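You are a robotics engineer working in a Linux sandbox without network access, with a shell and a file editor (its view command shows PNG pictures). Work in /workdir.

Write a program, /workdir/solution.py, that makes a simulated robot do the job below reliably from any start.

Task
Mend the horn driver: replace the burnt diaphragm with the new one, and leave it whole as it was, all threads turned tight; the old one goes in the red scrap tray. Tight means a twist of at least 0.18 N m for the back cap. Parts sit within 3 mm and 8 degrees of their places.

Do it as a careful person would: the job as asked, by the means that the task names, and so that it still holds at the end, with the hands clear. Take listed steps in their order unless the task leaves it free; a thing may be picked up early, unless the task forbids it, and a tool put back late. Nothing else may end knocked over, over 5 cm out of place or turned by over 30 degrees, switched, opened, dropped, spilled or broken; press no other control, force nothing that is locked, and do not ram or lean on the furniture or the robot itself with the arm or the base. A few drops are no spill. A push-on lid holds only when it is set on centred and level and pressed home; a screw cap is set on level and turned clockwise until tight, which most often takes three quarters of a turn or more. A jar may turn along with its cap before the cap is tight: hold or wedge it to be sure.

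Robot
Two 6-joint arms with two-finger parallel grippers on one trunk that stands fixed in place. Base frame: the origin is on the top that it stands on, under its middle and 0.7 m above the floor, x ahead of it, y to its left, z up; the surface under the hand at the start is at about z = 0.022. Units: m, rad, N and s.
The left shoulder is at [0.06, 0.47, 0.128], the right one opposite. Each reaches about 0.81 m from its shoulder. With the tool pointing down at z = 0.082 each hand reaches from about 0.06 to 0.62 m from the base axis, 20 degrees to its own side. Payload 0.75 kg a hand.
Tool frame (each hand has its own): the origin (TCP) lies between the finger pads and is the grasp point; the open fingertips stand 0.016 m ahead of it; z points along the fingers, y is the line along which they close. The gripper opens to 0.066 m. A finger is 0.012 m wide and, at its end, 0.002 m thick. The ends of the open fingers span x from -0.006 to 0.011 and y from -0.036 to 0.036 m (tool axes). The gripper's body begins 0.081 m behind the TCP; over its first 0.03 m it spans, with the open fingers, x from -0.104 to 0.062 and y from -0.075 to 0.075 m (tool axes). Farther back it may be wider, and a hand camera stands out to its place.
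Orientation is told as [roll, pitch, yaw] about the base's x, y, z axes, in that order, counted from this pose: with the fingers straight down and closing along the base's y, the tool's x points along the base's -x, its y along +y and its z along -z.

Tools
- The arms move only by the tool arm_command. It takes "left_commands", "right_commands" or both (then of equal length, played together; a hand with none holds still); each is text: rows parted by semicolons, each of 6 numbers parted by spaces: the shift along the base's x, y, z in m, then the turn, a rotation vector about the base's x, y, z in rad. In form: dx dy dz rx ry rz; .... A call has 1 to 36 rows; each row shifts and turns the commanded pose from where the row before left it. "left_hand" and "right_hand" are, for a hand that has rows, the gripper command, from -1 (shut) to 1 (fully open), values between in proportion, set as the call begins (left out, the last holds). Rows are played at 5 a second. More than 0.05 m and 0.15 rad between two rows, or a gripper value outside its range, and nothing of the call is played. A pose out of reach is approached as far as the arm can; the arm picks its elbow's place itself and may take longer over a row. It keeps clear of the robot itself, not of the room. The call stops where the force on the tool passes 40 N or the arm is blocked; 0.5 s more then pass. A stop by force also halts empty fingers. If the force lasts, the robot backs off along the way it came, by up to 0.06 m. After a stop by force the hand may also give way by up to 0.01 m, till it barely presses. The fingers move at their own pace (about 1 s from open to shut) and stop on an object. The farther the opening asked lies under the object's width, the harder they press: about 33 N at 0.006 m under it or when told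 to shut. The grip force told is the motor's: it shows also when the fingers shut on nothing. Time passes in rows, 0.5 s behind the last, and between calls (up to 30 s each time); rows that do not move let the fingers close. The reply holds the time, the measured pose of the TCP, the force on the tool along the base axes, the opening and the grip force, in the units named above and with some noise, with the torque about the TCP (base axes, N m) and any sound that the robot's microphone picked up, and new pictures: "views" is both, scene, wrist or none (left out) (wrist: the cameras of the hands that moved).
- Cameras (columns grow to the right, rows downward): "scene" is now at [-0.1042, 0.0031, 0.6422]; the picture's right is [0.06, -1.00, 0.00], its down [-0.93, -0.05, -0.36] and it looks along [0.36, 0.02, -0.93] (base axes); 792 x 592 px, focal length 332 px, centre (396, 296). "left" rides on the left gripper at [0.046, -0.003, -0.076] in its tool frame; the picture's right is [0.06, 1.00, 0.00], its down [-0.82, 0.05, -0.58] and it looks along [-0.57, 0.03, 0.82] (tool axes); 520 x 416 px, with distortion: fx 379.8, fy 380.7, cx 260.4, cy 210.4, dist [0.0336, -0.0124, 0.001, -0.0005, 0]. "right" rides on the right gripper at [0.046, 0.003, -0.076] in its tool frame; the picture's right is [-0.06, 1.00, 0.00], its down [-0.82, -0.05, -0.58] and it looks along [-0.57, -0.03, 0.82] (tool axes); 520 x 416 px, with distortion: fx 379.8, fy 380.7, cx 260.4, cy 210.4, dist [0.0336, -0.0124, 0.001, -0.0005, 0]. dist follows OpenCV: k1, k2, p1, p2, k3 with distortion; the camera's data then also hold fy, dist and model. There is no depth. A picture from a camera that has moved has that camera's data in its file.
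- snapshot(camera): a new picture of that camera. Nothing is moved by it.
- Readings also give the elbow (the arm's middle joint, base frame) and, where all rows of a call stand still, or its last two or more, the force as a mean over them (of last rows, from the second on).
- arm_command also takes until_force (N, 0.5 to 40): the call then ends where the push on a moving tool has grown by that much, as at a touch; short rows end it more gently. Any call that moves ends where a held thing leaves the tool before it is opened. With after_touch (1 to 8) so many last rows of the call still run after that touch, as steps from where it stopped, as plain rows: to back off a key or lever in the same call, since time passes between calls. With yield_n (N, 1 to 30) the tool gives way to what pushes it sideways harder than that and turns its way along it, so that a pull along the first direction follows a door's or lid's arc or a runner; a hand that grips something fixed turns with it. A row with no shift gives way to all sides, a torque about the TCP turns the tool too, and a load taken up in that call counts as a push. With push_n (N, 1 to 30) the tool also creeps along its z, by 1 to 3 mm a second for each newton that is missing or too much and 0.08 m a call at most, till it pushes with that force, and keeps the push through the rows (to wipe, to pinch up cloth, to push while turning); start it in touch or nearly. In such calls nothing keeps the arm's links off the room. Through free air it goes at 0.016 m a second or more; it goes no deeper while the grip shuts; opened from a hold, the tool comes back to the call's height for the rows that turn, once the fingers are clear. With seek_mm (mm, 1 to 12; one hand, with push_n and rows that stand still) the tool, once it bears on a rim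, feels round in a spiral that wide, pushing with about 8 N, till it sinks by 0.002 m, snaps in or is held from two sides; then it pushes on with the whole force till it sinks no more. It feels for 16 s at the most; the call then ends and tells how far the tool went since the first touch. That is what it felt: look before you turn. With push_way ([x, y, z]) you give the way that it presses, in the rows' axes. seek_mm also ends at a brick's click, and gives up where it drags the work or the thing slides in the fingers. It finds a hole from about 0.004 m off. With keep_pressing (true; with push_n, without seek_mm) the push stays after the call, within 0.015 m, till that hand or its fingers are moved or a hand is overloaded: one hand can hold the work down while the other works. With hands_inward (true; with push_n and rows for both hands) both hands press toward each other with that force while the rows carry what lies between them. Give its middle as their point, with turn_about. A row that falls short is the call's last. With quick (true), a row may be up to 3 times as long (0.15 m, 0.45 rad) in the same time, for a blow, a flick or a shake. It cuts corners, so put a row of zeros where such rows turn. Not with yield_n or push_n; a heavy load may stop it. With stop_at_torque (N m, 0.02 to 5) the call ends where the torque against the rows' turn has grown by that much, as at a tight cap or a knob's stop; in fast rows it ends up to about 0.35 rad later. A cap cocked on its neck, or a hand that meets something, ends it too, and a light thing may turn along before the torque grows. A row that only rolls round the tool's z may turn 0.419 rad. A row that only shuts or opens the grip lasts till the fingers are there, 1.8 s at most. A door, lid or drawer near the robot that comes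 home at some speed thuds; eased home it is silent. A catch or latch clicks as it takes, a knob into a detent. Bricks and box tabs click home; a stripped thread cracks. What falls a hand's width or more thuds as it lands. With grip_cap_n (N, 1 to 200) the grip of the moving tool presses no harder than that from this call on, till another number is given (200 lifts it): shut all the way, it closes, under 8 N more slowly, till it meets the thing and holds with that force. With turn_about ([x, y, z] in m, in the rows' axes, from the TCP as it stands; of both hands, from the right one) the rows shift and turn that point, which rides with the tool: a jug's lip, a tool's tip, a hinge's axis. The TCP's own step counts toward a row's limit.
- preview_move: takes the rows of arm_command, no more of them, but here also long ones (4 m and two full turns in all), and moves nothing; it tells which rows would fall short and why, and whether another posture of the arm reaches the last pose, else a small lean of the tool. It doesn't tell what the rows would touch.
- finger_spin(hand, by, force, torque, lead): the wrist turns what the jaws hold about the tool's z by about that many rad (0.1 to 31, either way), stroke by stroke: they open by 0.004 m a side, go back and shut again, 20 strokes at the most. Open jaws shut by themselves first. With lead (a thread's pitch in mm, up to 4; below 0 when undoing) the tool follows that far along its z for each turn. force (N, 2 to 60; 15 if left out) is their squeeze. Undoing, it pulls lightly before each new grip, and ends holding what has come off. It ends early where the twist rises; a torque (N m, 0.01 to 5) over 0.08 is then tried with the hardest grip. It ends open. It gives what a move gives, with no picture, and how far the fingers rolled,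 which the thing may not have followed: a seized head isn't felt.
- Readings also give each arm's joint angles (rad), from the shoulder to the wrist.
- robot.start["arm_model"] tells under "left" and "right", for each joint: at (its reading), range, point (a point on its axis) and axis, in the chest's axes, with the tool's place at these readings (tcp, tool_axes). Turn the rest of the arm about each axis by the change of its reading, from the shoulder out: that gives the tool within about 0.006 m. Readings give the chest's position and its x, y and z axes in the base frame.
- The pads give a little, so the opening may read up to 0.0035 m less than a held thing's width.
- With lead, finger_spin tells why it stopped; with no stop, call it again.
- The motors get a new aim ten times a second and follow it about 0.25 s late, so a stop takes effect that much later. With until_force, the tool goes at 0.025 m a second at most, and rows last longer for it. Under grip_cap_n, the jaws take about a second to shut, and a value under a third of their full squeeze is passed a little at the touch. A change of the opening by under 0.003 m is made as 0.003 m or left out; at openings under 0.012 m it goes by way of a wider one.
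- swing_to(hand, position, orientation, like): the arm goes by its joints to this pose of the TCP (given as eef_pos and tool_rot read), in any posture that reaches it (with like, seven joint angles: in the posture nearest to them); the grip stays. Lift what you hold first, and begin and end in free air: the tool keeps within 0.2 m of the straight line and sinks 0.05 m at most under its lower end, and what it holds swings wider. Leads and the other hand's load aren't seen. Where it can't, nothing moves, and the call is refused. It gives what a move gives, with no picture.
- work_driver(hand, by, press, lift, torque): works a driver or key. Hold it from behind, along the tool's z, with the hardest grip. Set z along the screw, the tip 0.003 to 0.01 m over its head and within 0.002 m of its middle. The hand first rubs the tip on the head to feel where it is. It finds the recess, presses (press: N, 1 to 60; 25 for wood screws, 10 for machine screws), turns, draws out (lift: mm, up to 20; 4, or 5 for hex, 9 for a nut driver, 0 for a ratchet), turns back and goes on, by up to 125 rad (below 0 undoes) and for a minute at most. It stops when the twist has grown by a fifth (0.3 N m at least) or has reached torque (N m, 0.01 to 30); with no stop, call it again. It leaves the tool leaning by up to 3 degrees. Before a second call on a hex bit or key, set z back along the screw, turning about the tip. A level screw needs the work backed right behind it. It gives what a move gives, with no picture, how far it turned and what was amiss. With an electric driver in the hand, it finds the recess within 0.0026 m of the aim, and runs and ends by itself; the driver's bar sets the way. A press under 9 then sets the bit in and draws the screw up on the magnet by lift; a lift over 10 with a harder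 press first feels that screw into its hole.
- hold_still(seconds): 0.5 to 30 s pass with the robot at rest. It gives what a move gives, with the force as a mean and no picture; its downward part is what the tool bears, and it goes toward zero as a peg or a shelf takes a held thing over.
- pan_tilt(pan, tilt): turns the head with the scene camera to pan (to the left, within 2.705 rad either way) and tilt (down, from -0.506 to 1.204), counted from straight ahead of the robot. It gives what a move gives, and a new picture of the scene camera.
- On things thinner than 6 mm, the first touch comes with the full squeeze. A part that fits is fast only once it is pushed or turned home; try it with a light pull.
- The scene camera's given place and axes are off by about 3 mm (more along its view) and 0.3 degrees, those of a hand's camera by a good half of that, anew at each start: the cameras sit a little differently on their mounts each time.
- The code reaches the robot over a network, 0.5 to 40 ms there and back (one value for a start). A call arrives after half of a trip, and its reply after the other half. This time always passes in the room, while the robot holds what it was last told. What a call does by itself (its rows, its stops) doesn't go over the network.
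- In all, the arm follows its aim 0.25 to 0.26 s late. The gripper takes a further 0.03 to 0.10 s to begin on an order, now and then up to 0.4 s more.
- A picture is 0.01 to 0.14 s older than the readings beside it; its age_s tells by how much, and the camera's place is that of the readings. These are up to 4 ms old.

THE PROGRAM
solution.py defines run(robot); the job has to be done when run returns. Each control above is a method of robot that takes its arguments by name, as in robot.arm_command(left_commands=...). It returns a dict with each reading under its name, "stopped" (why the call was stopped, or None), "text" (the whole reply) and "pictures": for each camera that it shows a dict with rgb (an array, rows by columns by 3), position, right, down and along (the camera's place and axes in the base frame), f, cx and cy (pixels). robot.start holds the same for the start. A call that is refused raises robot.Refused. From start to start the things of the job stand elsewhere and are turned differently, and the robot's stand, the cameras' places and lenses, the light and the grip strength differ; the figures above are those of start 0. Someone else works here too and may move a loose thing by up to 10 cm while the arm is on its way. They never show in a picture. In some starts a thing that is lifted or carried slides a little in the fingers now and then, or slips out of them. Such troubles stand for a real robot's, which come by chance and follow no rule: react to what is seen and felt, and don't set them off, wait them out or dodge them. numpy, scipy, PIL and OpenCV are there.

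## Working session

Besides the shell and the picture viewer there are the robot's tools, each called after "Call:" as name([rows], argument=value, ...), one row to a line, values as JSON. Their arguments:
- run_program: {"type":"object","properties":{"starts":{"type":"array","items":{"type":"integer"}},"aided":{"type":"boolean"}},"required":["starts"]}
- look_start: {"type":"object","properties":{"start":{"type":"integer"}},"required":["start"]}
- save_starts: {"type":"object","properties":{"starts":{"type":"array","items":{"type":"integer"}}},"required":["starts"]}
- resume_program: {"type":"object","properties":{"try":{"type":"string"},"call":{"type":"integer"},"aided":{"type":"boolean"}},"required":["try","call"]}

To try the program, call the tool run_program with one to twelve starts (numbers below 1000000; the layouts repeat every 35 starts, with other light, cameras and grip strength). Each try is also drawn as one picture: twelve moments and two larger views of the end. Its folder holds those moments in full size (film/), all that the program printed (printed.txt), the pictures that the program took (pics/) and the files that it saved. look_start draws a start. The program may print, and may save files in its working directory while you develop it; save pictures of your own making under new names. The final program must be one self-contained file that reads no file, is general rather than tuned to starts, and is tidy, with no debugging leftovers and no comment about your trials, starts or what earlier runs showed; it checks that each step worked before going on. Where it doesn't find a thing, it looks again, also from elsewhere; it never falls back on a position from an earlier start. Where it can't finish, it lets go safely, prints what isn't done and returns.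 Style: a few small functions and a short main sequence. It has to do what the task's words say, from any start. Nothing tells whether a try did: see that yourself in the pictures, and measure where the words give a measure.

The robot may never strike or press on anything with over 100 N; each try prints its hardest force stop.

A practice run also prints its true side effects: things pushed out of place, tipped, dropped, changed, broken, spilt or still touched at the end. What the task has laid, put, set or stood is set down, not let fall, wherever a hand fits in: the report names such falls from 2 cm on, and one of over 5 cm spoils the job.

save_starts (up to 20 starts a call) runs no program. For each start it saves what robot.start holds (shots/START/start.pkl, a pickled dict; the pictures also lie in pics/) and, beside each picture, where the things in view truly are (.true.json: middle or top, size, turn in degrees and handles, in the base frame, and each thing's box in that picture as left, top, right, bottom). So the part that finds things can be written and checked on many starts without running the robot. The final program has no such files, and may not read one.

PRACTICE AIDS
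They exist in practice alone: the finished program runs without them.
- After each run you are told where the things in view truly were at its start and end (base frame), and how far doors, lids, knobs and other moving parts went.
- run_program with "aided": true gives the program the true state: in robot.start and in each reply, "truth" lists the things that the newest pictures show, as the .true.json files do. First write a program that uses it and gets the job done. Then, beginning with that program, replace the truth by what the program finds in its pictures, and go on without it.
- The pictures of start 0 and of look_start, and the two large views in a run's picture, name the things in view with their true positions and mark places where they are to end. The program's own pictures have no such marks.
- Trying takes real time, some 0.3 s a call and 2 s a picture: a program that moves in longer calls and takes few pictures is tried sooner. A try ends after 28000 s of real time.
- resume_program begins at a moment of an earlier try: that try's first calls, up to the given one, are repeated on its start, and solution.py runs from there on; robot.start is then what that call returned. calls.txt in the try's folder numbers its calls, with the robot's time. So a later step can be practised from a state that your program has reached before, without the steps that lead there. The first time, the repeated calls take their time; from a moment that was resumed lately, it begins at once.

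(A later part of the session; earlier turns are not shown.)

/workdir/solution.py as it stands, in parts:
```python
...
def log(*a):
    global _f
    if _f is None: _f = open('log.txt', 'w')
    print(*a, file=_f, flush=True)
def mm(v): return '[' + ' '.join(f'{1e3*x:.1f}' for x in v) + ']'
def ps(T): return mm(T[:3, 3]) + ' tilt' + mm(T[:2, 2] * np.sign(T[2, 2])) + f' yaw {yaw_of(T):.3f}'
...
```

```bash
cd /workdir; cp -r src dev/src_029; cat > dev/final.sh <<'EOF'
cd /workdir; cat src/[1-5]_*.py | grep -v "^ *log(" > solution.py; python -c "import solution"; grep -n "log(\|mm(\|ps(" solution.py
EOF
sh dev/final.sh; wc solution.py; cat src/1_vision.py src/2_things.py src/4_scene.py
```

```text
 1146  6220 52263 solution.py
"""Replace a horn driver's diaphragm: cap off, clamp ring off, swap, ring on, cap tight."""
from copy import copy
from dataclasses import dataclass, replace
from itertools import product
from typing import Callable

import cv2
import numpy as np
from numpy.linalg import inv, norm
from scipy.ndimage import distance_transform_edt, gaussian_filter, map_coordinates
from scipy.spatial import ConvexHull
from scipy.spatial.transform import Rotation

GREY, BLUE, RED, TINT, STRIPE, ANY = range(6)


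class Trouble(Exception):
    """A step did not work."""


# ---------------------------------------------------------------- poses (4 x 4 matrices)

def frame(place=(0, 0, 0), turn=(0, 0, 0)):
    pose = np.eye(4)
    pose[:3, :3], pose[:3, 3] = Rotation.from_rotvec(turn).as_matrix(), place
    return pose


def upright(x=0.0, y=0.0, z=0.0, yaw=0.0):
    return frame((x, y, z), (0, 0, yaw))


def placed(pose, place):
    pose = pose.copy()
    pose[:3, 3] = place
    return pose


def carried(pose, points):
    return np.asarray(points)[..., :3] @ pose[:3, :3].T + pose[:3, 3]


def gap(goal, pose):
    """Shift and turn that lead from pose to goal."""
    return np.r_[goal[:3, 3] - pose[:3, 3], Rotation.from_matrix(goal[:3, :3] @ pose[:3, :3].T).as_rotvec()]


def yaw_of(pose):
    return np.arctan2(-pose[0, 1], pose[1, 1])


def lean_of(pose):
    """The turn by which a pose's z leans away from the vertical."""
    return np.cross((0, 0, 1), pose[:3, 2])


def wrapped(angle, period=2 * np.pi):
    return (angle + period / 2) % period - period / 2


DOWN = frame(turn=(0, np.pi, 0))


# ---------------------------------------------------------------- pictures

class View:
    """A picture with its camera; `pose` is where the camera is."""

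    def __init__(self, picture):
        self.pose = np.eye(4)
        self.pose[:3, :3] = Rotation.from_matrix(np.array([picture[k] for k in ("right", "down", "along")]).T).as_matrix()
        self.pose[:3, 3] = picture["position"]
        self.focal = np.array([picture["f"], picture.get("fy", picture["f"])])
        self.centre = np.array([picture["cx"], picture["cy"]])
        self.distortion = picture.get("dist", [0] * 5)
        self.rgb = picture["rgb"] / np.percentile(picture["rgb"], 70)
        self.colours = red, green, blue = [gaussian_filter(self.rgb[..., k], 0.7) for k in range(3)]
        grey = (red + green + blue) / 3
        self.layers = grey, 2 * (blue - red), 2 * (red - green), 2 * (blue - red) / (grey + 0.1)
        self.hidden = np.zeros(grey.shape, np.uint8)

    def pixels(self, points):
        local = carried(inv(self.pose), points)
        x, y = np.moveaxis(local[..., :2] / np.maximum(local[..., 2:], 0.005), -1, 0)
        k1, k2, p1, p2, _ = self.distortion
        r = np.minimum(x * x + y * y, 2)
        scale = 1 + r * (k1 + r * k2)
        bent = x * scale + 2 * p1 * x * y + p2 * (r + 2 * x * x), y * scale + p1 * (r + 2 * y * y) + 2 * p2 * x * y
        return np.stack(bent, -1) * self.focal + self.centre

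    def without(self, *bodies):
        """The same view with these convex bodies masked out."""
        view = copy(self)
        view.hidden = self.hidden.copy()
        for points in bodies:
            hull = cv2.convexHull(np.round(self.pixels(points)).astype(np.int32))
            cv2.fillConvexPoly(view.hidden, hull, 1)
            cv2.polylines(view.hidden, [hull], True, 1, 5)
        return view


def sample(image, pixels, outside=np.nan):
    return map_coordinates(image, [pixels[..., 1], pixels[..., 0]], order=1, cval=outside)


# An edge model has one row per point: place, direction, colour layer. The layer is higher to the left.

def circle(radius, z, layer=GREY, sign=1, at=(0, 0), n=60):
    a = np.linspace(0, 2 * np.pi, n, endpoint=False)
    return np.c_[at[0] + radius * np.cos(a), at[1] + radius * np.sin(a), np.full(n, z),
                 -sign * np.sin(a), sign * np.cos(a), np.zeros(n), np.full(n, layer)]


def path(corners, layer=GREY, n=16):
    corners = np.array(corners, float)
    return np.vstack([np.c_[a + np.linspace(0.1, 0.9, n)[:, None] * (b - a), np.tile((b - a) / norm(b - a), (n, 1)),
                            np.full(n, layer)] for a, b in zip(corners, corners[1:])])


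def box(x0, x1, y0, y1, z, layer, n):
    return path([(x1, y0, z), (x1, y1, z), (x0, y1, z), (x0, y0, z), (x1, y0, z)], layer, n)


def cylinder(radius, low, high):
    return np.vstack([circle(radius, low), circle(radius, high)])


def outline(radius, low, high, eye, layer, sign):
    """A cylinder's silhouette: the foot on the side of the eye, the top on the other."""
    edges = circle(radius, high, layer, sign)
    edges[edges[:, :2] @ eye[:2] > radius ** 2, 2] = low
    return edges


def far_rim(radius, z, eye, layer, sign):
    """That part of a cylinder's top rim below which the wall is out of sight."""
    edges = circle(radius, z, layer, sign, n=80)
    return edges[edges[:, :2] @ eye[:2] < radius ** 2]


def silhouette(body, eye, layer, sign, n=90):
    """Outline of a convex body, given as points, seen from above."""
    corners = body[ConvexHull((body - eye)[:, :2] / (eye - body)[:, 2:]).vertices]
    corners = np.vstack([corners, corners[:1]])
    way = np.r_[0, np.cumsum(norm(np.diff(corners, axis=0), axis=1))]
    points = np.transpose([np.interp(np.linspace(0, way[-1], n + 1), way, column) for column in corners.T])
    steps = np.diff(points, axis=0)
    return np.c_[points[1:] - steps / 2, sign * steps / norm(steps, axis=1, keepdims=True), np.full(n, layer)]


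def edge_pixels(view, edges, pose):
    at = view.pixels(carried(pose, edges))
    along = view.pixels(carried(pose, edges[:, :3] + 1e-4 * edges[:, 3:6])) - at
    return at, along[:, ::-1] * [1, -1] / norm(along, axis=1, keepdims=True)


def contrast(view, edges, at, normal, spread):
    """Step in brightness across each edge at several trial pixels; NaN where it can't be seen."""
    steps = np.zeros(at.shape[:-1])
    for layer in np.unique(edges[:, 6]).astype(int):
        k = edges[:, 6] == layer
        here, across = at[k], spread * normal[k, None]
        if layer == ANY:
            steps[k] = norm([sample(c, here + across) - sample(c, here - across) for c in view.colours], axis=0) / 2
        elif layer == STRIPE:
            beside = [sample(view.layers[GREY], here + side * across) for side in (-2.5, 2.5)]
            steps[k] = sample(view.layers[GREY], here) - np.maximum(*beside)
        else:
            steps[k] = sample(view.layers[layer], here + across) - sample(view.layers[layer], here - across)
    return np.where(sample(view.hidden, at, 1) > 0, np.nan, steps)


def best_of(view, edges, pose, trials, spread):
    """Index of the trial (a copy of the edges' points, moved) that matches the picture best."""
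    normal = edge_pixels(view, edges, pose)[1]
    steps = contrast(view, edges, view.pixels(carried(pose, trials)), normal, spread)
    return np.nan_to_num(np.clip(steps, -0.3, 0.3)).mean(0).argmax()


def slid_to_match(view, edges, pose, reach):
    """Coarse search in the thing's own plane."""
    step = 2.5 * norm(carried(pose, edges).mean(0) - view.pose[:3, 3]) / view.focal[0]
    row = np.arange(-reach, reach + step, step)
    shifts = np.stack(np.meshgrid(row, row, [0]), -1).reshape(-1, 3)
    return pose @ frame(shifts[best_of(view, edges, pose, edges[:, None, :3] + shifts, 2.5)])


def spun_to_match(view, edges, pose, period):
    """Coarse search round the thing's own axis."""
    def score(trial):
        at, normal = edge_pixels(view, edges, trial)
        return np.nan_to_num(np.clip(contrast(view, edges, at[:, None], normal, 2), -0.4, 0.4)).sum()
    return max((pose @ upright(yaw=a) for a in np.arange(-period / 2, period / 2, 0.05)), key=score)


def fit(view, edges, pose, slack, reaches=(8, 5, 3, 2)):
    """Pose that lays the edges on the picture, and the share of them that match.

    slack: expected error of the pose given, as shift and turn in the thing's own axes.
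    """
    slack, middle = np.array(slack, float), frame((0, 0, edges[:, 2].mean()))
    pivot, back = pose @ middle, inv(middle)

    def posed(x):
        return pivot @ frame(x[:3] * slack[:3], x[3:] * slack[3:]) @ back

    x = np.zeros(6)
    for reach in reaches:
        at, normal = edge_pixels(view, edges, posed(x))
        offsets = np.arange(-reach, reach + 0.1, 0.25)
        steps = contrast(view, edges, at[:, None] + normal[:, None] * offsets[:, None], normal, 1.0)
        seen = ~np.isnan(steps).any(1)
        peak = np.nan_to_num(steps).argmax(1)
        good = seen & (steps.max(1) > 0.05) & (peak > 0) & (peak < len(offsets) - 1)
        found = (at + normal * offsets[peak, None])[good]

        def misses(x):
            return ((view.pixels(carried(posed(x), edges[good])) - found) * normal[good]).sum(1)

        for _ in range(4):
            miss = misses(x)
            slopes = np.transpose([(misses(x + step) - miss) * 100 for step in np.eye(6) / 100])
            weighted = slopes.T / (1 + (miss / (0.3 * reach)) ** 2)
            x = x - np.linalg.solve(weighted @ slopes + np.eye(6), weighted @ miss + x)
    return posed(x), np.sum(abs(misses(x)) < 1.0) / max(seen.sum(), 0.25 * len(edges))


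# ---------------------------------------------------------------- the things
# Origins lie in the middle of the underside; red marks and the thick pin lie toward -y.

PIN_OFFSET, PIN_TOP, PLATE = 0.0185, 0.071, (0.05, 0.065)
RED_DOT = circle(0.004, 0.0438, RED, at=(0, -0.0368), n=12)
BACK_ROW, BACK_HEIGHT = 0.3, 0.105      # the bench is clear up to this x; behind it stand things of this height
TRAY_HALF, TRAY_HEIGHT, TRAY_FLOOR = 0.055, 0.025, 0.004


def driver_edges(eye):
    plate = box(-PLATE[0], PLATE[0], -PLATE[1], PLATE[1], 0.0129, BLUE, 30)
    outward = plate[:, [4, 3]] * [1, -1]
    plate[((eye[:2] - plate[:, :2]) * outward).sum(1) > 0, 2] = 0.0009
    return np.vstack([plate, circle(0.0426, 0.0438, n=100), RED_DOT,
                      *(circle(0.0045, 0.0178, at=(0, y), n=12) for y in (-0.0542, 0.0542))])


def finger_edges(width):
    """Outline of both finger tips, in the tool's frame."""
    tip = np.array([(0.0124, 0.0096, -0.003), (0.008, 0.003, 0.0164), (0.008, 0, 0.0164),
                    (-0.0017, 0, 0.0164), (-0.0052, 0.0002, -0.003)]) + (0, width / 2, 0)
    edges = np.vstack([path(tip[:2]), path(tip[2:])])
    return np.vstack([edges * [1, -1, 1, 1, -1, 1, 1], edges * [1, 1, 1, -1, -1, -1, 1]])


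def finger_hulls(width):
    hull = np.array([(0.009, 0, 0.017), (-0.002, 0, 0.017), (0.009, 0.003, 0.017), (-0.015, 0, -0.052),
                     (-0.015, 0.05, -0.052), (0.024, 0.026, -0.052)]) + (0, width / 2, 0)
    return hull, hull * [1, -1, 1]


def hand_points():
    """Points on the outside of the open hand: fingers, rail, body, camera and wrist."""
    fingers = [hull[:3] + (hull[3:] - hull[:3]) * [share, share ** 1.5, share]
               for hull in finger_hulls(0.066) for share in np.linspace(0, 1, 13)]
    rail = product((-0.025, 0.025), np.linspace(-0.075, 0.075, 7), (-0.081, -0.111))
    body = product(np.linspace(-0.104, 0.03, 7), (-0.04, 0, 0.04), (-0.081, -0.111))
    camera = product((0.035, 0.062), (-0.022, 0, 0.022), (-0.065, -0.111))
    wrist = [circle(0.055, -z, n=8)[:, :3] for z in (0.14, 0.17, 0.2, 0.24)]
    return np.vstack([*fingers, *rail, *body, *camera, *wrist])


def cap_edges(eye):
    return np.vstack([circle(0.012, 0.045, STRIPE), outline(0.03, 0, 0.031, eye, GREY, -1)])


def ring_edges(eye):
    return np.vstack([far_rim(0.0235, 0.009, eye, ANY, 1), circle(0.0145, 0.009, ANY)])


def new_edges(eye):
    return np.vstack([far_rim(0.0235, 0.01, eye, BLUE, 1), circle(0.0138, 0.01, BLUE, -1)])


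def burnt_edges(eye):
    return np.vstack([far_rim(0.0235, 0.01, eye, ANY, 1), circle(0.0138, 0.01, GREY, -1)])


def holes(thick, thin, z):
    return np.vstack([circle(thick, z, ANY, at=(0, -PIN_OFFSET), n=14), circle(thin, z, ANY, at=(0, PIN_OFFSET), n=14)])


RING_MARKS = holes(0.0026, 0.0026, 0.009)
DIAPHRAGM_MARKS = np.vstack([holes(0.0026, 0.0018, 0.01),
                             *(box(x - 0.003, x + 0.003, -0.0232, -0.0154, 0.01, RED, 4) for x in (-0.0085, 0.0085))])


@dataclass(eq=False)
class Part:
    name: str
    radius: float
    height: float
    wall: float             # height of its widest part
    seat: float             # height of its underside when it is set on the driver
    width: float            # where it is gripped
    grip: tuple             # the TCP in its frame: to the side of the camera's opposite, and up
    edges: Callable         # round edges, as seen from a point
    marks: np.ndarray       # edges that show how it is turned
    period: float           # turn after which it looks the same
    blueness: int           # whether it is more or less blue than the bench
    tilt: float = 0         # how far it lies tipped over, toward its x
    middle: float = 0       # height of the middle of its wall when it does


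CAP = Part("back cap", 0.03, 0.045, 0.031, 0.051, 0.041, (0, 0.051), cap_edges, np.zeros((0, 7)), 0, 1)
RING = Part("clamp ring", 0.0235, 0.009, 0.009, 0.064, 0.046, (0.0025, 0.018), ring_edges, RING_MARKS, np.pi, -1)
BURNT = Part("burnt diaphragm", 0.0235, 0.01, 0.01, 0.054, 0.046, (0.0025, 0.018), burnt_edges, DIAPHRAGM_MARKS, 2 * np.pi, 1)
NEW = Part("new diaphragm", 0.0235, 0.01, 0.01, 0.054, 0.046, (0.0025, 0.018), new_edges, DIAPHRAGM_MARKS, 2 * np.pi, 1)


def tumbled(part, tilt):
    """A part lying tipped over, as a part of its own that is gripped across its wall."""
    hull = np.vstack([cylinder(part.radius, 0, part.wall), circle(0.02, part.height)])
    pose = frame(turn=(0, tilt, 0)) @ upright(z=-part.wall / 2)
    middle = -carried(pose, hull)[:, 2].min()
    pose = upright(z=middle) @ pose
    body, layer = carried(pose, hull), BLUE if part is CAP else TINT
    mouth = circle(0.0277, 0, n=60 * (tilt > 2.5))
    mouth[:, :3], mouth[:, 3:6] = carried(pose, mouth), mouth[:, 3:6] @ pose[:3, :3].T
    return replace(part, height=body[:, 2].max(), width=2 * part.radius, grip=(0, middle + 0.008), period=0, tilt=tilt,
                   middle=middle, edges=lambda eye: np.vstack([silhouette(body, eye, layer, part.blueness), mouth]))


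FLIPPED = replace(NEW, period=0, tilt=np.pi, middle=NEW.wall / 2)


def eye_in(view, pose):
    return (inv(pose) @ view.pose)[:3, 3]


def fit_part(view, part, pose, reach, tilt=0.02, depth=0.004):
    """Pose of a part that lies within reach of the pose given, and how well it matches."""
    pose = slid_to_match(view, part.edges(eye_in(view, pose)), pose, reach)
    edges = part.edges(eye_in(view, pose))
    pose, match = fit(view, edges, pose, [0.005, 0.005, depth, tilt, tilt, 0.2 * (0 < part.tilt < np.pi)])
    if not part.period:
        return pose, match
    pose = spun_to_match(view, part.marks, pose, part.period)
    edges = np.vstack([part.edges(eye_in(view, pose)), part.marks])
    return fit(view, edges, pose, [0.005, 0.005, depth, tilt, tilt, 0.1], (6, 4, 3, 2))


def fits_askew(view, part, pose, reach):
    """Poses that match a part which may have come to rest higher, or leaning; level ones first."""
    for (lean, ways), z in product(((0, 1), (0.25, 4), (0.65, 8)), (0, 0.01)):
        for a in np.arange(ways) * 2 * np.pi / ways:
            seen, match = fit_part(view, part, pose @ frame((0, 0, z), (lean * np.cos(a), lean * np.sin(a), 0)), reach, 0.08, 0.01)
            if match > 0.65 + lean / 5:
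                yield seen


def fits_tumbled(view, part, place, reach):
    """Ways of lying tipped over, with their poses, that match a part; the best first."""
    fits = []
    for tilt in (np.pi, 2.7, 2.17, np.pi / 2) if part is CAP else (np.pi / 2,):
        lying = tumbled(part, tilt)
        for yaw in np.arange(-2, 10 if part is CAP else 4) * np.pi / 6 if tilt < np.pi else (0,):
            pose = fit_part(view, lying, place @ upright(yaw=yaw), reach, 0.01)[0]
            fits.append((lying, *fit_part(view, lying, pose, 0.002, 0.01)))
    return [(lying, pose) for lying, pose, match in sorted(fits, key=lambda fit: -fit[2]) if match > 0.62]


def face_up(view, pose):
    """Whether a diaphragm shows its red marks."""
    marks = carried(pose, [(x, -0.019, 0.01) for x in (-0.0085, 0.0085)])
    return sample(view.layers[RED], view.pixels(marks), 0).min() > 0.2


def fit_driver(view, pose, reach, top, tilt):
    """top: radius and height of what stands on the driver's neck."""
    edges = driver_edges(eye_in(view, pose))
    pose = slid_to_match(view, edges, pose, reach)
    view = view.without(carried(pose, cylinder(top[0], 0.045, top[1])))
    return fit(view, edges, pose, [0.02, 0.02, 0.01, tilt, tilt, 0.1], (12, 8, 5, 3, 2))


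def fit_tray(view, pose):
    """Pose of the scrap tray near the one given, and how well it covers what is red in the picture."""
    row = np.arange(-45, 46) * 0.002
    points = np.array(list(product(row, row, [TRAY_HEIGHT])))
    points = points[sample(view.hidden, view.pixels(carried(pose, points)), 1) == 0]
    redness = sample(view.layers[RED] / (view.layers[GREY] + 0.1), view.pixels(carried(pose, points)), 0)

    def match(shift):
        return np.nan_to_num(np.corrcoef(redness, abs(points[:, :2] - shift).max(1) < TRAY_HALF)[0, 1])

    shift = max(product(row[abs(row) < 0.021], repeat=2), key=match)
    return pose @ upright(*shift), match(shift)


# ---------------------------------------------------------------- the bench as the head sees it

CELL = 0.002
BENCH = np.stack(np.meshgrid(np.arange(-0.03, 0.33, CELL), np.arange(-0.36, 0.36, CELL), indexing="ij"), -1)
PATCH = np.stack(np.meshgrid(*[np.arange(-50, 51) * CELL] * 2, indexing="ij"), -1)


def bench_at(z):
    return np.dstack([BENCH, np.full(BENCH.shape[:2], z)])


def plan_of(view, image, z):
    """A picture layer redrawn as a plan of the bench at one height."""
    return sample(image, view.pixels(bench_at(z)), 0)


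def rim_score(plan, distance):
    """How far the plan is higher inside a shape than outside, along most of its rim."""
    bearing = np.arctan2(PATCH[..., 1], PATCH[..., 0])
    scores = []
    for sector in np.arange(8) * np.pi / 4:
        rim = (abs(wrapped(bearing - sector)) < np.pi / 8) & (abs(distance) < 0.008) & (abs(distance) > 0.001)
        inner, outer = rim & (distance < 0), rim & (distance > 0)
        scores.append(cv2.filter2D(plan, -1, inner / inner.sum() - outer / outer.sum()))
    return np.sort(scores, axis=0)[:6].mean(0)


def find_box(view, layer, half, z):
    """Pose on the bench of the best rectangle of this colour and size."""
    plan, trials = plan_of(view, view.layers[layer], z), []
    for yaw in np.arange(-np.pi / 2, np.pi / 2, 0.15):
        score = rim_score(plan, (abs(PATCH @ upright(yaw=yaw)[:2, :2]) - half).max(-1))
        trials.append((score.max(), *BENCH.reshape(-1, 2)[score.argmax()], yaw))
    _, x, y, yaw = max(trials)
    return upright(x, y, 0, yaw)


def find_driver(view):
    """Pose of the driver and how well it matches; the red dot tells which way round it stands."""
    plate = find_box(view, BLUE, PLATE, 0.0129)
    pose = max(plate, plate @ upright(yaw=np.pi), key=lambda way: sample(view.layers[RED], view.pixels(carried(way, RED_DOT)), 0).max())
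    return fit(view, driver_edges(eye_in(view, pose)), pose, [0.005, 0.005, 0, 0, 0, 0.1], (3, 2))


def distance_from(pose):
    return norm(BENCH - pose[:2, 3], axis=-1)


def beside(points, pose, half=0.0):
    """How far points lie outside a rectangle, as seen from above; below 0 inside."""
    beyond = abs(carried(inv(pose), points)[..., :2]) - half
    return norm(np.maximum(beyond, 0), axis=-1) + np.minimum(beyond.max(-1), 0)


def likeness(view, part):
    """Plan of how much each place looks like this part."""
    plan = part.blueness * plan_of(view, view.layers[BLUE], part.height / 2)
    return rim_score(plan, norm(PATCH, axis=-1) - part.radius).clip(0)


def likely_places(score, near, taken):
    """The best places of a plan, near ones preferred. taken: poses of other things."""
    score = score * np.exp(-(distance_from(near) / 0.3) ** 2) * (distance_from(upright()) > 0.07) * (BENCH[..., 0] < BACK_ROW + 0.01)
    for pose in taken:
        score[distance_from(pose) < 0.04] = 0
    for _ in range(4):
        pose = upright(*BENCH.reshape(-1, 2)[score.argmax()])
        yield pose
        score[distance_from(pose) < 0.03] = 0


def bare_wood(view):
    """Plan of where the bench top shows its own colour."""
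    colour = np.dstack([plan_of(view, gaussian_filter(view.rgb[..., k], 1.5), 0) for k in range(3)]) + 1e-3
    tint = colour / colour.sum(-1, keepdims=True)
    other = norm(tint - np.median(tint, axis=(0, 1)), axis=-1) > 0.022
    return cv2.morphologyEx(other.astype(np.uint8), cv2.MORPH_OPEN, np.ones((7, 7))) == 0
```

Call:
run_program(starts=[100,101,102,103,104,105,106,107,108,109,110,111])

```text
start 100: the program ran to its end; ended at 507 s after 348 calls; force stops 0; side effects: none; picture: runs/030_start100/film.png
truly, at the start (base frame, m): new diaphragm middle [0.195, 0.141, 0.01], turned -77.0 degrees; back cap middle [0.14, -0.05, 0.067], turned -90.0 degrees; scrap top [0.12, -0.222, 0.004], turned -98.0 degrees; radio volume knob middle [0.341, 0.11, 0.106], turned to 0.0 degrees (shut 0.0, open 270.0); radio tuning knob middle [0.341, 0.133, 0.106], turned to 0.0 degrees (shut 0.0, open 270.0); amplifier board middle [0.356, -0.003, 0.066], turned -90.0 degrees; radio tone knob middle [0.341, 0.156, 0.106], turned to 0.0 degrees (shut 0.0, open 270.0); blue amplifier lead middle [0.401, 0.009, 0.054]; three-inch woofer middle [0.399, -0.056, 0.067], turned -78.0 degrees; radio mode slider middle [0.34, 0.195, 0.104], slid to 0.0 (shut 0.0, open 0.012); terminal tag middle [0.364, -0.082, 0.051], turned -40.0 degrees; square speaker box middle [0.405, -0.047, 0.026], turned -90.0 degrees; small transformer middle [0.468, -0.007, 0.063], turned -132.0 degrees; short cream wire middle [0.409, -0.099, 0.051], turned -90.0 degrees; portable radio middle [0.365, 0.196, 0.057], turned -90.0 degrees; horn driver magnet middle [0.14, -0.05, 0.036], turned -90.0 degrees
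truly, at the end (base frame, m): new diaphragm middle [0.14, -0.05, 0.059], turned -90.0 degrees; clamp ring middle [0.14, -0.05, 0.068], turned -90.0 degrees; back cap middle [0.14, -0.05, 0.067], turned 5.0 degrees; burnt diaphragm middle [0.121, -0.221, 0.009], turned -136.0 degrees; scrap top [0.12, -0.222, 0.004], turned -98.0 degrees; radio tone knob middle [0.341, 0.156, 0.106], turned to 0.0 degrees (shut 0.0, open 270.0); radio tuning knob middle [0.341, 0.133, 0.106], turned to 0.0 degrees (shut 0.0, open 270.0); red scrap tray middle [0.12, -0.222, 0.013], turned -98.0 degrees; radio volume knob middle [0.341, 0.11, 0.106], turned to 0.0 degrees (shut 0.0, open 270.0); white parts tray middle [0.152, 0.171, 0.007], turned -77.0 degrees; black rubber strip middle [0.248, -0.349, 0.002], turned -89.0 degrees; portable radio middle [0.365, 0.196, 0.057], turned -90.0 degrees; pink repair ticket middle [0.29, -0.338, 0.001], its own corners [[0.301, -0.302, 0.0], [0.252, -0.337, 0.0], [0.279, -0.374, 0.0], [0.327, -0.339, 0.0]], 100% lying open; subwoofer cabinet middle [0.407, -0.373, 0.109], turned -54.0 degrees; blue cable hank middle [0.433, 0.256, 0.062], turned -90.0 degrees; horn driver magnet middle [0.14, -0.05, 0.036], turned -90.0 degrees
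truly, parts that move: radio volume knob turns from 0 (shut) to 270 (open) degrees: 0 at the start, 0 to 0 on the way, 0 at the end; radio tuning knob turns from 0 (shut) to 270 (open) degrees: 0 at the start, 0 to 0 on the way, 0 at the end; radio tone knob turns from 0 (shut) to 270 (open) degrees: 0 at the start, 0 to 0 on the way, 0 at the end; radio mode slider slides from 0 (shut) to 12 (open) mm: 0 at the start, 0 to 0 on the way, 0 at the end; right bench drawer slides from 0 (shut) to 280 (open) mm: 0 at the start, 0 to 0 on the way, 0 at the end; left bench drawer slides from 0 (shut) to 280 (open) mm: 0 at the start, 0 to 0 on the way, 0 at the end
Done: take the back cap off
Done: take the clamp ring off
Done: put the burnt diaphragm in the scrap tray
Done: fit the new diaphragm
Done: put the clamp ring back
Done: screw the back cap on tight

start 101: the program ran to its end; ended at 609 s after 422 calls; force stops 0; side effects: none; picture: runs/030_start101/film.png
truly, at the start (base frame, m): new diaphragm middle [0.148, 0.125, 0.01], turned -114.0 degrees; back cap middle [0.14, -0.05, 0.067], turned -90.0 degrees; scrap top [0.129, -0.253, 0.004], turned -95.0 degrees; radio volume knob middle [0.341, 0.11, 0.106], turned to 0.0 degrees (shut 0.0, open 270.0); radio tuning knob middle [0.341, 0.133, 0.106], turned to 0.0 degrees (shut 0.0, open 270.0); amplifier board middle [0.356, -0.003, 0.066], turned -90.0 degrees; radio tone knob middle [0.341, 0.156, 0.106], turned to 0.0 degrees (shut 0.0, open 270.0); blue amplifier lead middle [0.401, 0.009, 0.054]; three-inch woofer middle [0.399, -0.056, 0.067], turned -78.0 degrees; terminal tag middle [0.364, -0.082, 0.051], turned -40.0 degrees; square speaker box middle [0.405, -0.047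, 0.026], turned -90.0 degrees; small transformer middle [0.468, -0.007, 0.063], turned -132.0 degrees; short cream wire middle [0.409, -0.099, 0.051], turned -90.0 degrees; portable radio middle [0.365, 0.196, 0.057], turned -90.0 degrees; horn driver magnet middle [0.14, -0.05, 0.036], turned -90.0 degrees; red crocodile clip middle [0.482, -0.046, 0.053], turned 118.0 degrees
truly, at the end (base frame, m): new diaphragm middle [0.141, -0.05, 0.059], turned -91.0 degrees; clamp ring middle [0.141, -0.05, 0.068], turned -91.0 degrees; back cap middle [0.141, -0.051, 0.067], turned -14.0 degrees; burnt diaphragm middle [0.129, -0.249, 0.009], turned -142.0 degrees; scrap top [0.129, -0.253, 0.004], turned -95.0 degrees; radio tone knob middle [0.341, 0.156, 0.106], turned to 0.0 degrees (shut 0.0, open 270.0); red scrap tray middle [0.129, -0.253, 0.013], turned -95.0 degrees; radio tuning knob middle [0.341, 0.133, 0.106], turned to 0.0 degrees (shut 0.0, open 270.0); white parts tray middle [0.131, 0.174, 0.007], turned -114.0 degrees; radio volume knob middle [0.341, 0.11, 0.106], turned to 0.0 degrees (shut 0.0, open 270.0); black rubber strip middle [0.248, -0.349, 0.002], turned -89.0 degrees; pink repair ticket middle [0.29, -0.338, 0.001], its own corners [[0.301, -0.302, 0.0], [0.252, -0.337, 0.0], [0.279, -0.374, 0.0], [0.327, -0.339, 0.0]], 100% lying open; portable radio middle [0.365, 0.196, 0.057], turned -90.0 degrees; subwoofer cabinet middle [0.407, -0.373, 0.109], turned -54.0 degrees; horn driver magnet middle [0.141, -0.051, 0.036], turned -91.0 degrees; blue cable hank middle [0.433, 0.256, 0.062], turned -90.0 degrees
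truly, parts that move: radio volume knob turns from 0 (shut) to 270 (open) degrees: 0 at the start, 0 to 0 on the way, 0 at the end; radio tuning knob turns from 0 (shut) to 270 (open) degrees: 0 at the start, 0 to 0 on the way, 0 at the end; radio tone knob turns from 0 (shut) to 270 (open) degrees: 0 at the start, 0 to 0 on the way, 0 at the end; right bench drawer slides from 0 (shut) to 280 (open) mm: 0 at the start, 0 to 0 on the way, 0 at the end; left bench drawer slides from 0 (shut) to 280 (open) mm: 0 at the start, 0 to 0 on the way, 0 at the end
Done: take the back cap off
Done: take the clamp ring off
Done: put the burnt diaphragm in the scrap tray
Done: fit the new diaphragm
clamp ring: the clamp ring is not where it should be
Done: put the clamp ring back
Done: screw the back cap on tight

start 102: the program ran to its end; ended at 510 s after 358 calls; force stops 0; side effects: none; picture: runs/030_start102/film.png
truly, at the start (base frame, m): new diaphragm middle [0.167, 0.144, 0.01], turned -79.0 degrees; back cap middle [0.14, -0.05, 0.067], turned -90.0 degrees; scrap top [0.138, -0.267, 0.004], turned -116.0 degrees; radio volume knob middle [0.341, 0.11, 0.106], turned to 0.0 degrees (shut 0.0, open 270.0); radio tuning knob middle [0.341, 0.133, 0.106], turned to 0.0 degrees (shut 0.0, open 270.0); radio tone knob middle [0.341, 0.156, 0.106], turned to 0.0 degrees (shut 0.0, open 270.0); amplifier board middle [0.356, -0.003, 0.066], turned -90.0 degrees; blue amplifier lead middle [0.401, 0.009, 0.054]; three-inch woofer middle [0.399, -0.056, 0.067], turned -78.0 degrees; small transformer middle [0.468, -0.007, 0.063], turned -132.0 degrees; terminal tag middle [0.364, -0.082, 0.051], turned -40.0 degrees; square speaker box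 middle [0.405, -0.047, 0.026], turned -90.0 degrees; portable radio middle [0.365, 0.196, 0.057], turned -90.0 degrees; short cream wire middle [0.409, -0.099, 0.051], turned -90.0 degrees; red crocodile clip middle [0.482, -0.046, 0.053], turned 118.0 degrees; white crocodile clip middle [0.483, -0.071, 0.053], turned -82.0 degrees
truly, at the end (base frame, m): new diaphragm middle [0.14, -0.05, 0.059], turned -90.0 degrees; back cap middle [0.14, -0.05, 0.067], turned 5.0 degrees; burnt diaphragm middle [0.139, -0.269, 0.009], turned -143.0 degrees; scrap top [0.138, -0.267, 0.004], turned -116.0 degrees; radio tone knob middle [0.341, 0.156, 0.106], turned to 0.0 degrees (shut 0.0, open 270.0); red scrap tray middle [0.138, -0.267, 0.013], turned -116.0 degrees; radio tuning knob middle [0.341, 0.133, 0.106], turned to 0.0 degrees (shut 0.0, open 270.0); radio volume knob middle [0.341, 0.11, 0.106], turned to 0.0 degrees (shut 0.0, open 270.0); white parts tray middle [0.126, 0.175, 0.007], turned -79.0 degrees; black rubber strip middle [0.248, -0.349, 0.002], turned -89.0 degrees; portable radio middle [0.365, 0.196, 0.057], turned -90.0 degrees; pink repair ticket middle [0.29, -0.338, 0.001], its own corners [[0.301, -0.302, 0.0], [0.252, -0.337, 0.0], [0.279, -0.374, 0.0], [0.327, -0.339, 0.0]], 100% lying open; subwoofer cabinet middle [0.407, -0.373, 0.109], turned -54.0 degrees; blue cable hank middle [0.433, 0.256, 0.062], turned -90.0 degrees; horn driver magnet middle [0.14, -0.05, 0.036], turned -90.0 degrees; black speaker wire middle [0.409, -0.242, 0.024]
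truly, parts that move: radio volume knob turns from 0 (shut) to 270 (open) degrees: 0 at the start, 0 to 0 on the way, 0 at the end; radio tuning knob turns from 0 (shut) to 270 (open) degrees: 0 at the start, 0 to 0 on the way, 0 at the end; radio tone knob turns from 0 (shut) to 270 (open) degrees: 0 at the start, 0 to 0 on the way, 0 at the end; right bench drawer slides from 0 (shut) to 280 (open) mm: 0 at the start, 0 to 0 on the way, 0 at the end; left bench drawer slides from 0 (shut) to 280 (open) mm: 0 at the start, 0 to 0 on the way, 0 at the end
Done: take the back cap off
Done: take the clamp ring off
Done: put the burnt diaphragm in the scrap tray
Done: fit the new diaphragm
Done: put the clamp ring back
Done: screw the back cap on tight

start 103: the program ran to its end; ended at 523 s after 368 calls; force stops 0; side effects: none; picture: runs/030_start103/film.png
truly, at the start (base frame, m): new diaphragm middle [0.162, 0.12, 0.01], turned -92.0 degrees; back cap middle [0.14, -0.05, 0.067], turned -90.0 degrees; scrap top [0.08, -0.242, 0.004], turned -71.0 degrees; subwoofer cabinet middle [0.407, -0.373, 0.109], turned -54.0 degrees; new four-inch woofer middle [0.31, 0.45, 0.024], turned -90.0 degrees; insulating tape middle [0.43, 0.52, 0.01], turned -90.0 degrees; pink repair ticket middle [0.29, -0.338, 0.001], its own corners [[0.301, -0.302, 0.0], [0.252, -0.337, 0.0], [0.279, -0.374, 0.0], [0.327, -0.339, 0.0]], 100% lying open; red speaker wire middle [0.409, -0.246, 0.024]; black speaker wire middle [0.409, -0.242, 0.024]; black rubber strip middle [0.248, -0.349, 0.002], turned -89.0 degrees; blue cable hank middle [0.433, 0.256, 0.062], turned -90.0 degrees; sanding block middle [0.45, 0.605, 0.015], turned 0.0 degrees;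 hand brush middle [0.615, 0.522, 0.039], turned -90.0 degrees; terminal tag middle [0.364, -0.082, 0.051], turned -40.0 degrees; radio mode slider middle [0.34, 0.195, 0.104], slid to 0.0 (shut 0.0, open 0.012); short cream wire middle [0.409, -0.099, 0.051], turned -90.0 degrees
truly, at the end (base frame, m): new diaphragm middle [0.14, -0.05, 0.059], turned -90.0 degrees; back cap middle [0.14, -0.05, 0.067], turned -5.0 degrees; burnt diaphragm middle [0.08, -0.244, 0.009], turned -127.0 degrees; scrap top [0.08, -0.242, 0.004], turned -71.0 degrees; radio tone knob middle [0.341, 0.156, 0.106], turned to 0.0 degrees (shut 0.0, open 270.0); radio tuning knob middle [0.341, 0.133, 0.106], turned to 0.0 degrees (shut 0.0, open 270.0); red scrap tray middle [0.08, -0.242, 0.013], turned -71.0 degrees; radio volume knob middle [0.341, 0.11, 0.106], turned to 0.0 degrees (shut 0.0, open 270.0); white parts tray middle [0.128, 0.159, 0.007], turned -92.0 degrees; black rubber strip middle [0.248, -0.349, 0.002], turned -89.0 degrees; portable radio middle [0.365, 0.196, 0.057], turned -90.0 degrees; pink repair ticket middle [0.29, -0.338, 0.001], its own corners [[0.301, -0.302, 0.0], [0.252, -0.337, 0.0], [0.279, -0.374, 0.0], [0.327, -0.339, 0.0]], 100% lying open; subwoofer cabinet middle [0.407, -0.373, 0.109], turned -54.0 degrees; horn driver magnet middle [0.14, -0.05, 0.036], turned -90.0 degrees; blue cable hank middle [0.433, 0.256, 0.062], turned -90.0 degrees; terminal tag middle [0.364, -0.082, 0.051], turned -40.0 degrees
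truly, parts that move: radio mode slider slides from 0 (shut) to 12 (open) mm: 0 at the start, 0 to 0 on the way, 0 at the end; radio tone knob turns from 0 (shut) to 270 (open) degrees: 0 at the start, 0 to 0 on the way, 0 at the end; radio tuning knob turns from 0 (shut) to 270 (open) degrees: 0 at the start, 0 to 0 on the way, 0 at the end; radio volume knob turns from 0 (shut) to 270 (open) degrees: 0 at the start, 0 to 0 on the way, 0 at the end; right bench drawer slides from 0 (shut) to 280 (open) mm: 0 at the start, 0 to 0 on the way, 0 at the end; left bench drawer slides from 0 (shut) to 280 (open) mm: 0 at the start, 0 to 0 on the way, 0 at the end
Done: take the back cap off
Done: take the clamp ring off
Done: put the burnt diaphragm in the scrap tray
Done: fit the new diaphragm
Done: put the clamp ring back
Done: screw the back cap on tight

start 104: the program ran to its end; ended at 564 s after 393 calls; force stops 0; side effects: none; picture: runs/030_start104/film.png
truly, at the start (base frame, m): new diaphragm middle [0.156, 0.143, 0.01], turned -103.0 degrees; back cap middle [0.14, -0.05, 0.067], turned -90.0 degrees; scrap top [0.11, -0.266, 0.004], turned -102.0 degrees; subwoofer cabinet middle [0.407, -0.373, 0.109], turned -54.0 degrees; new four-inch woofer middle [0.31, 0.45, 0.024], turned -90.0 degrees; insulating tape middle [0.43, 0.52, 0.01], turned -90.0 degrees; black speaker wire middle [0.409, -0.242, 0.024]; red speaker wire middle [0.409, -0.246, 0.024]; pink repair ticket middle [0.29, -0.338, 0.001], its own corners [[0.301, -0.302, 0.0], [0.252, -0.337, 0.0], [0.279, -0.374, 0.0], [0.327, -0.339, 0.0]], 100% lying open; blue cable hank middle [0.433, 0.256, 0.062], turned -90.0 degrees; black rubber strip middle [0.248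, -0.349, 0.002], turned -89.0 degrees; sanding block middle [0.45, 0.605, 0.015], turned 0.0 degrees; terminal tag middle [0.364, -0.082, 0.051], turned -40.0 degrees; short cream wire middle [0.409, -0.099, 0.051], turned -90.0 degrees; hand brush middle [0.615, 0.522, 0.039], turned -90.0 degrees; screw dish middle [0.29, 0.585, 0.01], turned -90.0 degrees
truly, at the end (base frame, m): new diaphragm middle [0.14, -0.05, 0.059], turned -90.0 degrees; clamp ring middle [0.141, -0.05, 0.068], turned -90.0 degrees; back cap middle [0.14, -0.05, 0.067], turned -12.0 degrees; burnt diaphragm middle [0.11, -0.268, 0.009], turned -138.0 degrees; scrap top [0.11, -0.266, 0.004], turned -102.0 degrees; radio tone knob middle [0.341, 0.156, 0.106], turned to 0.0 degrees (shut 0.0, open 270.0); white parts tray middle [0.131, 0.188, 0.007], turned -103.0 degrees; radio tuning knob middle [0.341, 0.133, 0.106], turned to 0.0 degrees (shut 0.0, open 270.0); red scrap tray middle [0.11, -0.266, 0.013], turned -102.0 degrees; radio volume knob middle [0.341, 0.11, 0.106], turned to 0.0 degrees (shut 0.0, open 270.0); black rubber strip middle [0.248, -0.349, 0.002], turned -89.0 degrees; portable radio middle [0.365, 0.196, 0.057], turned -90.0 degrees; pink repair ticket middle [0.29, -0.338, 0.001], its own corners [[0.301, -0.302, 0.0], [0.252, -0.337, 0.0], [0.279, -0.374, 0.0], [0.327, -0.339, 0.0]], 100% lying open; subwoofer cabinet middle [0.407, -0.373, 0.109], turned -54.0 degrees; horn driver magnet middle [0.14, -0.05, 0.036], turned -90.0 degrees; blue cable hank middle [0.433, 0.256, 0.062], turned -90.0 degrees
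truly, parts that move: radio tone knob turns from 0 (shut) to 270 (open) degrees: 0 at the start, 0 to 0 on the way, 0 at the end; radio tuning knob turns from 0 (shut) to 270 (open) degrees: 0 at the start, 0 to 0 on the way, 0 at the end; radio volume knob turns from 0 (shut) to 270 (open) degrees: 0 at the start, 0 to 0 on the way, 0 at the end; right bench drawer slides from 0 (shut) to 280 (open) mm: 0 at the start, 0 to 0 on the way, 0 at the end; left bench drawer slides from 0 (shut) to 280 (open) mm: 0 at the start, 0 to 0 on the way, 0 at the end
Done: take the back cap off
Done: take the clamp ring off
Done: put the burnt diaphragm in the scrap tray
Done: fit the new diaphragm
Done: put the clamp ring back
Done: screw the back cap on tight

start 105: the program ran to its end; ended at 538 s after 382 calls; force stops 0; side effects: none; picture: runs/030_start105/film.png
truly, at the start (base frame, m): new diaphragm middle [0.179, 0.133, 0.01], turned -109.0 degrees; back cap middle [0.14, -0.05, 0.067], turned -90.0 degrees; scrap top [0.091, -0.221, 0.004], turned -114.0 degrees; radio volume knob middle [0.341, 0.11, 0.106], turned to 0.0 degrees (shut 0.0, open 270.0); amplifier board middle [0.356, -0.003, 0.066], turned -90.0 degrees; radio tuning knob middle [0.341, 0.133, 0.106], turned to 0.0 degrees (shut 0.0, open 270.0); three-inch woofer middle [0.399, -0.056, 0.067], turned -78.0 degrees; radio tone knob middle [0.341, 0.156, 0.106], turned to 0.0 degrees (shut 0.0, open 270.0); blue amplifier lead middle [0.401, 0.009, 0.054]; terminal tag middle [0.364, -0.082, 0.051], turned -40.0 degrees; subwoofer cabinet middle [0.407, -0.373, 0.109], turned -54.0 degrees; radio mode slider middle [0.34, 0.195, 0.104], slid to 0.0 (shut 0.0,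 open 0.012); square speaker box middle [0.405, -0.047, 0.026], turned -90.0 degrees; small transformer middle [0.468, -0.007, 0.063], turned -132.0 degrees; horn driver magnet middle [0.14, -0.05, 0.036], turned -90.0 degrees; red crocodile clip middle [0.482, -0.046, 0.053], turned 118.0 degrees
truly, at the end (base frame, m): new diaphragm middle [0.14, -0.05, 0.059], turned -90.0 degrees; back cap middle [0.14, -0.05, 0.067], turned -11.0 degrees; burnt diaphragm middle [0.09, -0.22, 0.009], turned -130.0 degrees; scrap top [0.091, -0.221, 0.004], turned -114.0 degrees; radio tone knob middle [0.341, 0.156, 0.106], turned to 0.0 degrees (shut 0.0, open 270.0); radio tuning knob middle [0.341, 0.133, 0.106], turned to 0.0 degrees (shut 0.0, open 270.0); white parts tray middle [0.158, 0.181, 0.007], turned -109.0 degrees; red scrap tray middle [0.091, -0.221, 0.013], turned -114.0 degrees; radio volume knob middle [0.341, 0.11, 0.106], turned to 0.0 degrees (shut 0.0, open 270.0); black rubber strip middle [0.248, -0.349, 0.002], turned -89.0 degrees; portable radio middle [0.365, 0.196, 0.057], turned -90.0 degrees; pink repair ticket middle [0.29, -0.338, 0.001], its own corners [[0.301, -0.302, 0.0], [0.252, -0.337, 0.0], [0.279, -0.374, 0.0], [0.327, -0.339, 0.0]], 100% lying open; subwoofer cabinet middle [0.407, -0.373, 0.109], turned -54.0 degrees; horn driver magnet middle [0.14, -0.05, 0.036], turned -90.0 degrees; blue cable hank middle [0.433, 0.256, 0.062], turned -90.0 degrees; new four-inch woofer middle [0.31, 0.45, 0.024], turned -90.0 degrees
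truly, parts that move: radio volume knob turns from 0 (shut) to 270 (open) degrees: 0 at the start, 0 to 0 on the way, 0 at the end; radio tuning knob turns from 0 (shut) to 270 (open) degrees: 0 at the start, 0 to 0 on the way, 0 at the end; radio tone knob turns from 0 (shut) to 270 (open) degrees: 0 at the start, 0 to 0 on the way, 0 at the end; radio mode slider slides from 0 (shut) to 12 (open) mm: 0 at the start, 0 to 0 on the way, 0 at the end; right bench drawer slides from 0 (shut) to 280 (open) mm: 0 at the start, 0 to 0 on the way, 0 at the end; left bench drawer slides from 0 (shut) to 280 (open) mm: 0 at the start, 0 to 0 on the way, 0 at the end
Done: take the back cap off
Done: take the clamp ring off
Done: put the burnt diaphragm in the scrap tray
Done: fit the new diaphragm
Done: put the clamp ring back
Done: screw the back cap on tight

start 106: the program ran to its end; ended at 576 s after 406 calls; force stops 0; side effects: none; picture: runs/030_start106/film.png
truly, at the start (base frame, m): new diaphragm middle [0.14, 0.127, 0.01], turned -118.0 degrees; back cap middle [0.14, -0.05, 0.067], turned -90.0 degrees; scrap top [0.098, -0.233, 0.004], turned -58.0 degrees; subwoofer cabinet middle [0.407, -0.373, 0.109], turned -54.0 degrees; new four-inch woofer middle [0.31, 0.45, 0.024], turned -90.0 degrees; insulating tape middle [0.43, 0.52, 0.01], turned -90.0 degrees; black speaker wire middle [0.409, -0.242, 0.024]; red speaker wire middle [0.409, -0.246, 0.024]; pink repair ticket middle [0.29, -0.338, 0.001], its own corners [[0.301, -0.302, 0.0], [0.252, -0.337, 0.0], [0.279, -0.374, 0.0], [0.327, -0.339, 0.0]], 100% lying open; black rubber strip middle [0.248, -0.349, 0.002], turned -89.0 degrees; blue cable hank middle [0.433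, 0.256, 0.062], turned -90.0 degrees; sanding block middle [0.45, 0.605, 0.015], turned 0.0 degrees; hand brush middle [0.615, 0.522, 0.039], turned -90.0 degrees; terminal tag middle [0.364, -0.082, 0.051], turned -40.0 degrees; short cream wire middle [0.409, -0.099, 0.051], turned -90.0 degrees; screw dish middle [0.29, 0.585, 0.01], turned -90.0 degrees
truly, at the end (base frame, m): new diaphragm middle [0.14, -0.05, 0.059], turned -90.0 degrees; back cap middle [0.14, -0.05, 0.067], turned 9.0 degrees; burnt diaphragm middle [0.099, -0.233, 0.009], turned -132.0 degrees; scrap top [0.098, -0.233, 0.004], turned -58.0 degrees; radio tone knob middle [0.341, 0.156, 0.106], turned to 0.0 degrees (shut 0.0, open 270.0); red scrap tray middle [0.098, -0.233, 0.013], turned -58.0 degrees; radio tuning knob middle [0.341, 0.133, 0.106], turned to 0.0 degrees (shut 0.0, open 270.0); white parts tray middle [0.126, 0.177, 0.007], turned -118.0 degrees; radio volume knob middle [0.341, 0.11, 0.106], turned to 0.0 degrees (shut 0.0, open 270.0); black rubber strip middle [0.248, -0.349, 0.002], turned -89.0 degrees; pink repair ticket middle [0.29, -0.338, 0.001], its own corners [[0.301, -0.302, 0.0], [0.252, -0.337, 0.0], [0.279, -0.374, 0.0], [0.327, -0.339, 0.0]], 100% lying open; portable radio middle [0.365, 0.196, 0.057], turned -90.0 degrees; subwoofer cabinet middle [0.407, -0.373, 0.109], turned -54.0 degrees; horn driver magnet middle [0.14, -0.05, 0.036], turned -90.0 degrees; blue cable hank middle [0.433, 0.256, 0.062], turned -90.0 degrees; terminal tag middle [0.364, -0.082, 0.051], turned -40.0 degrees
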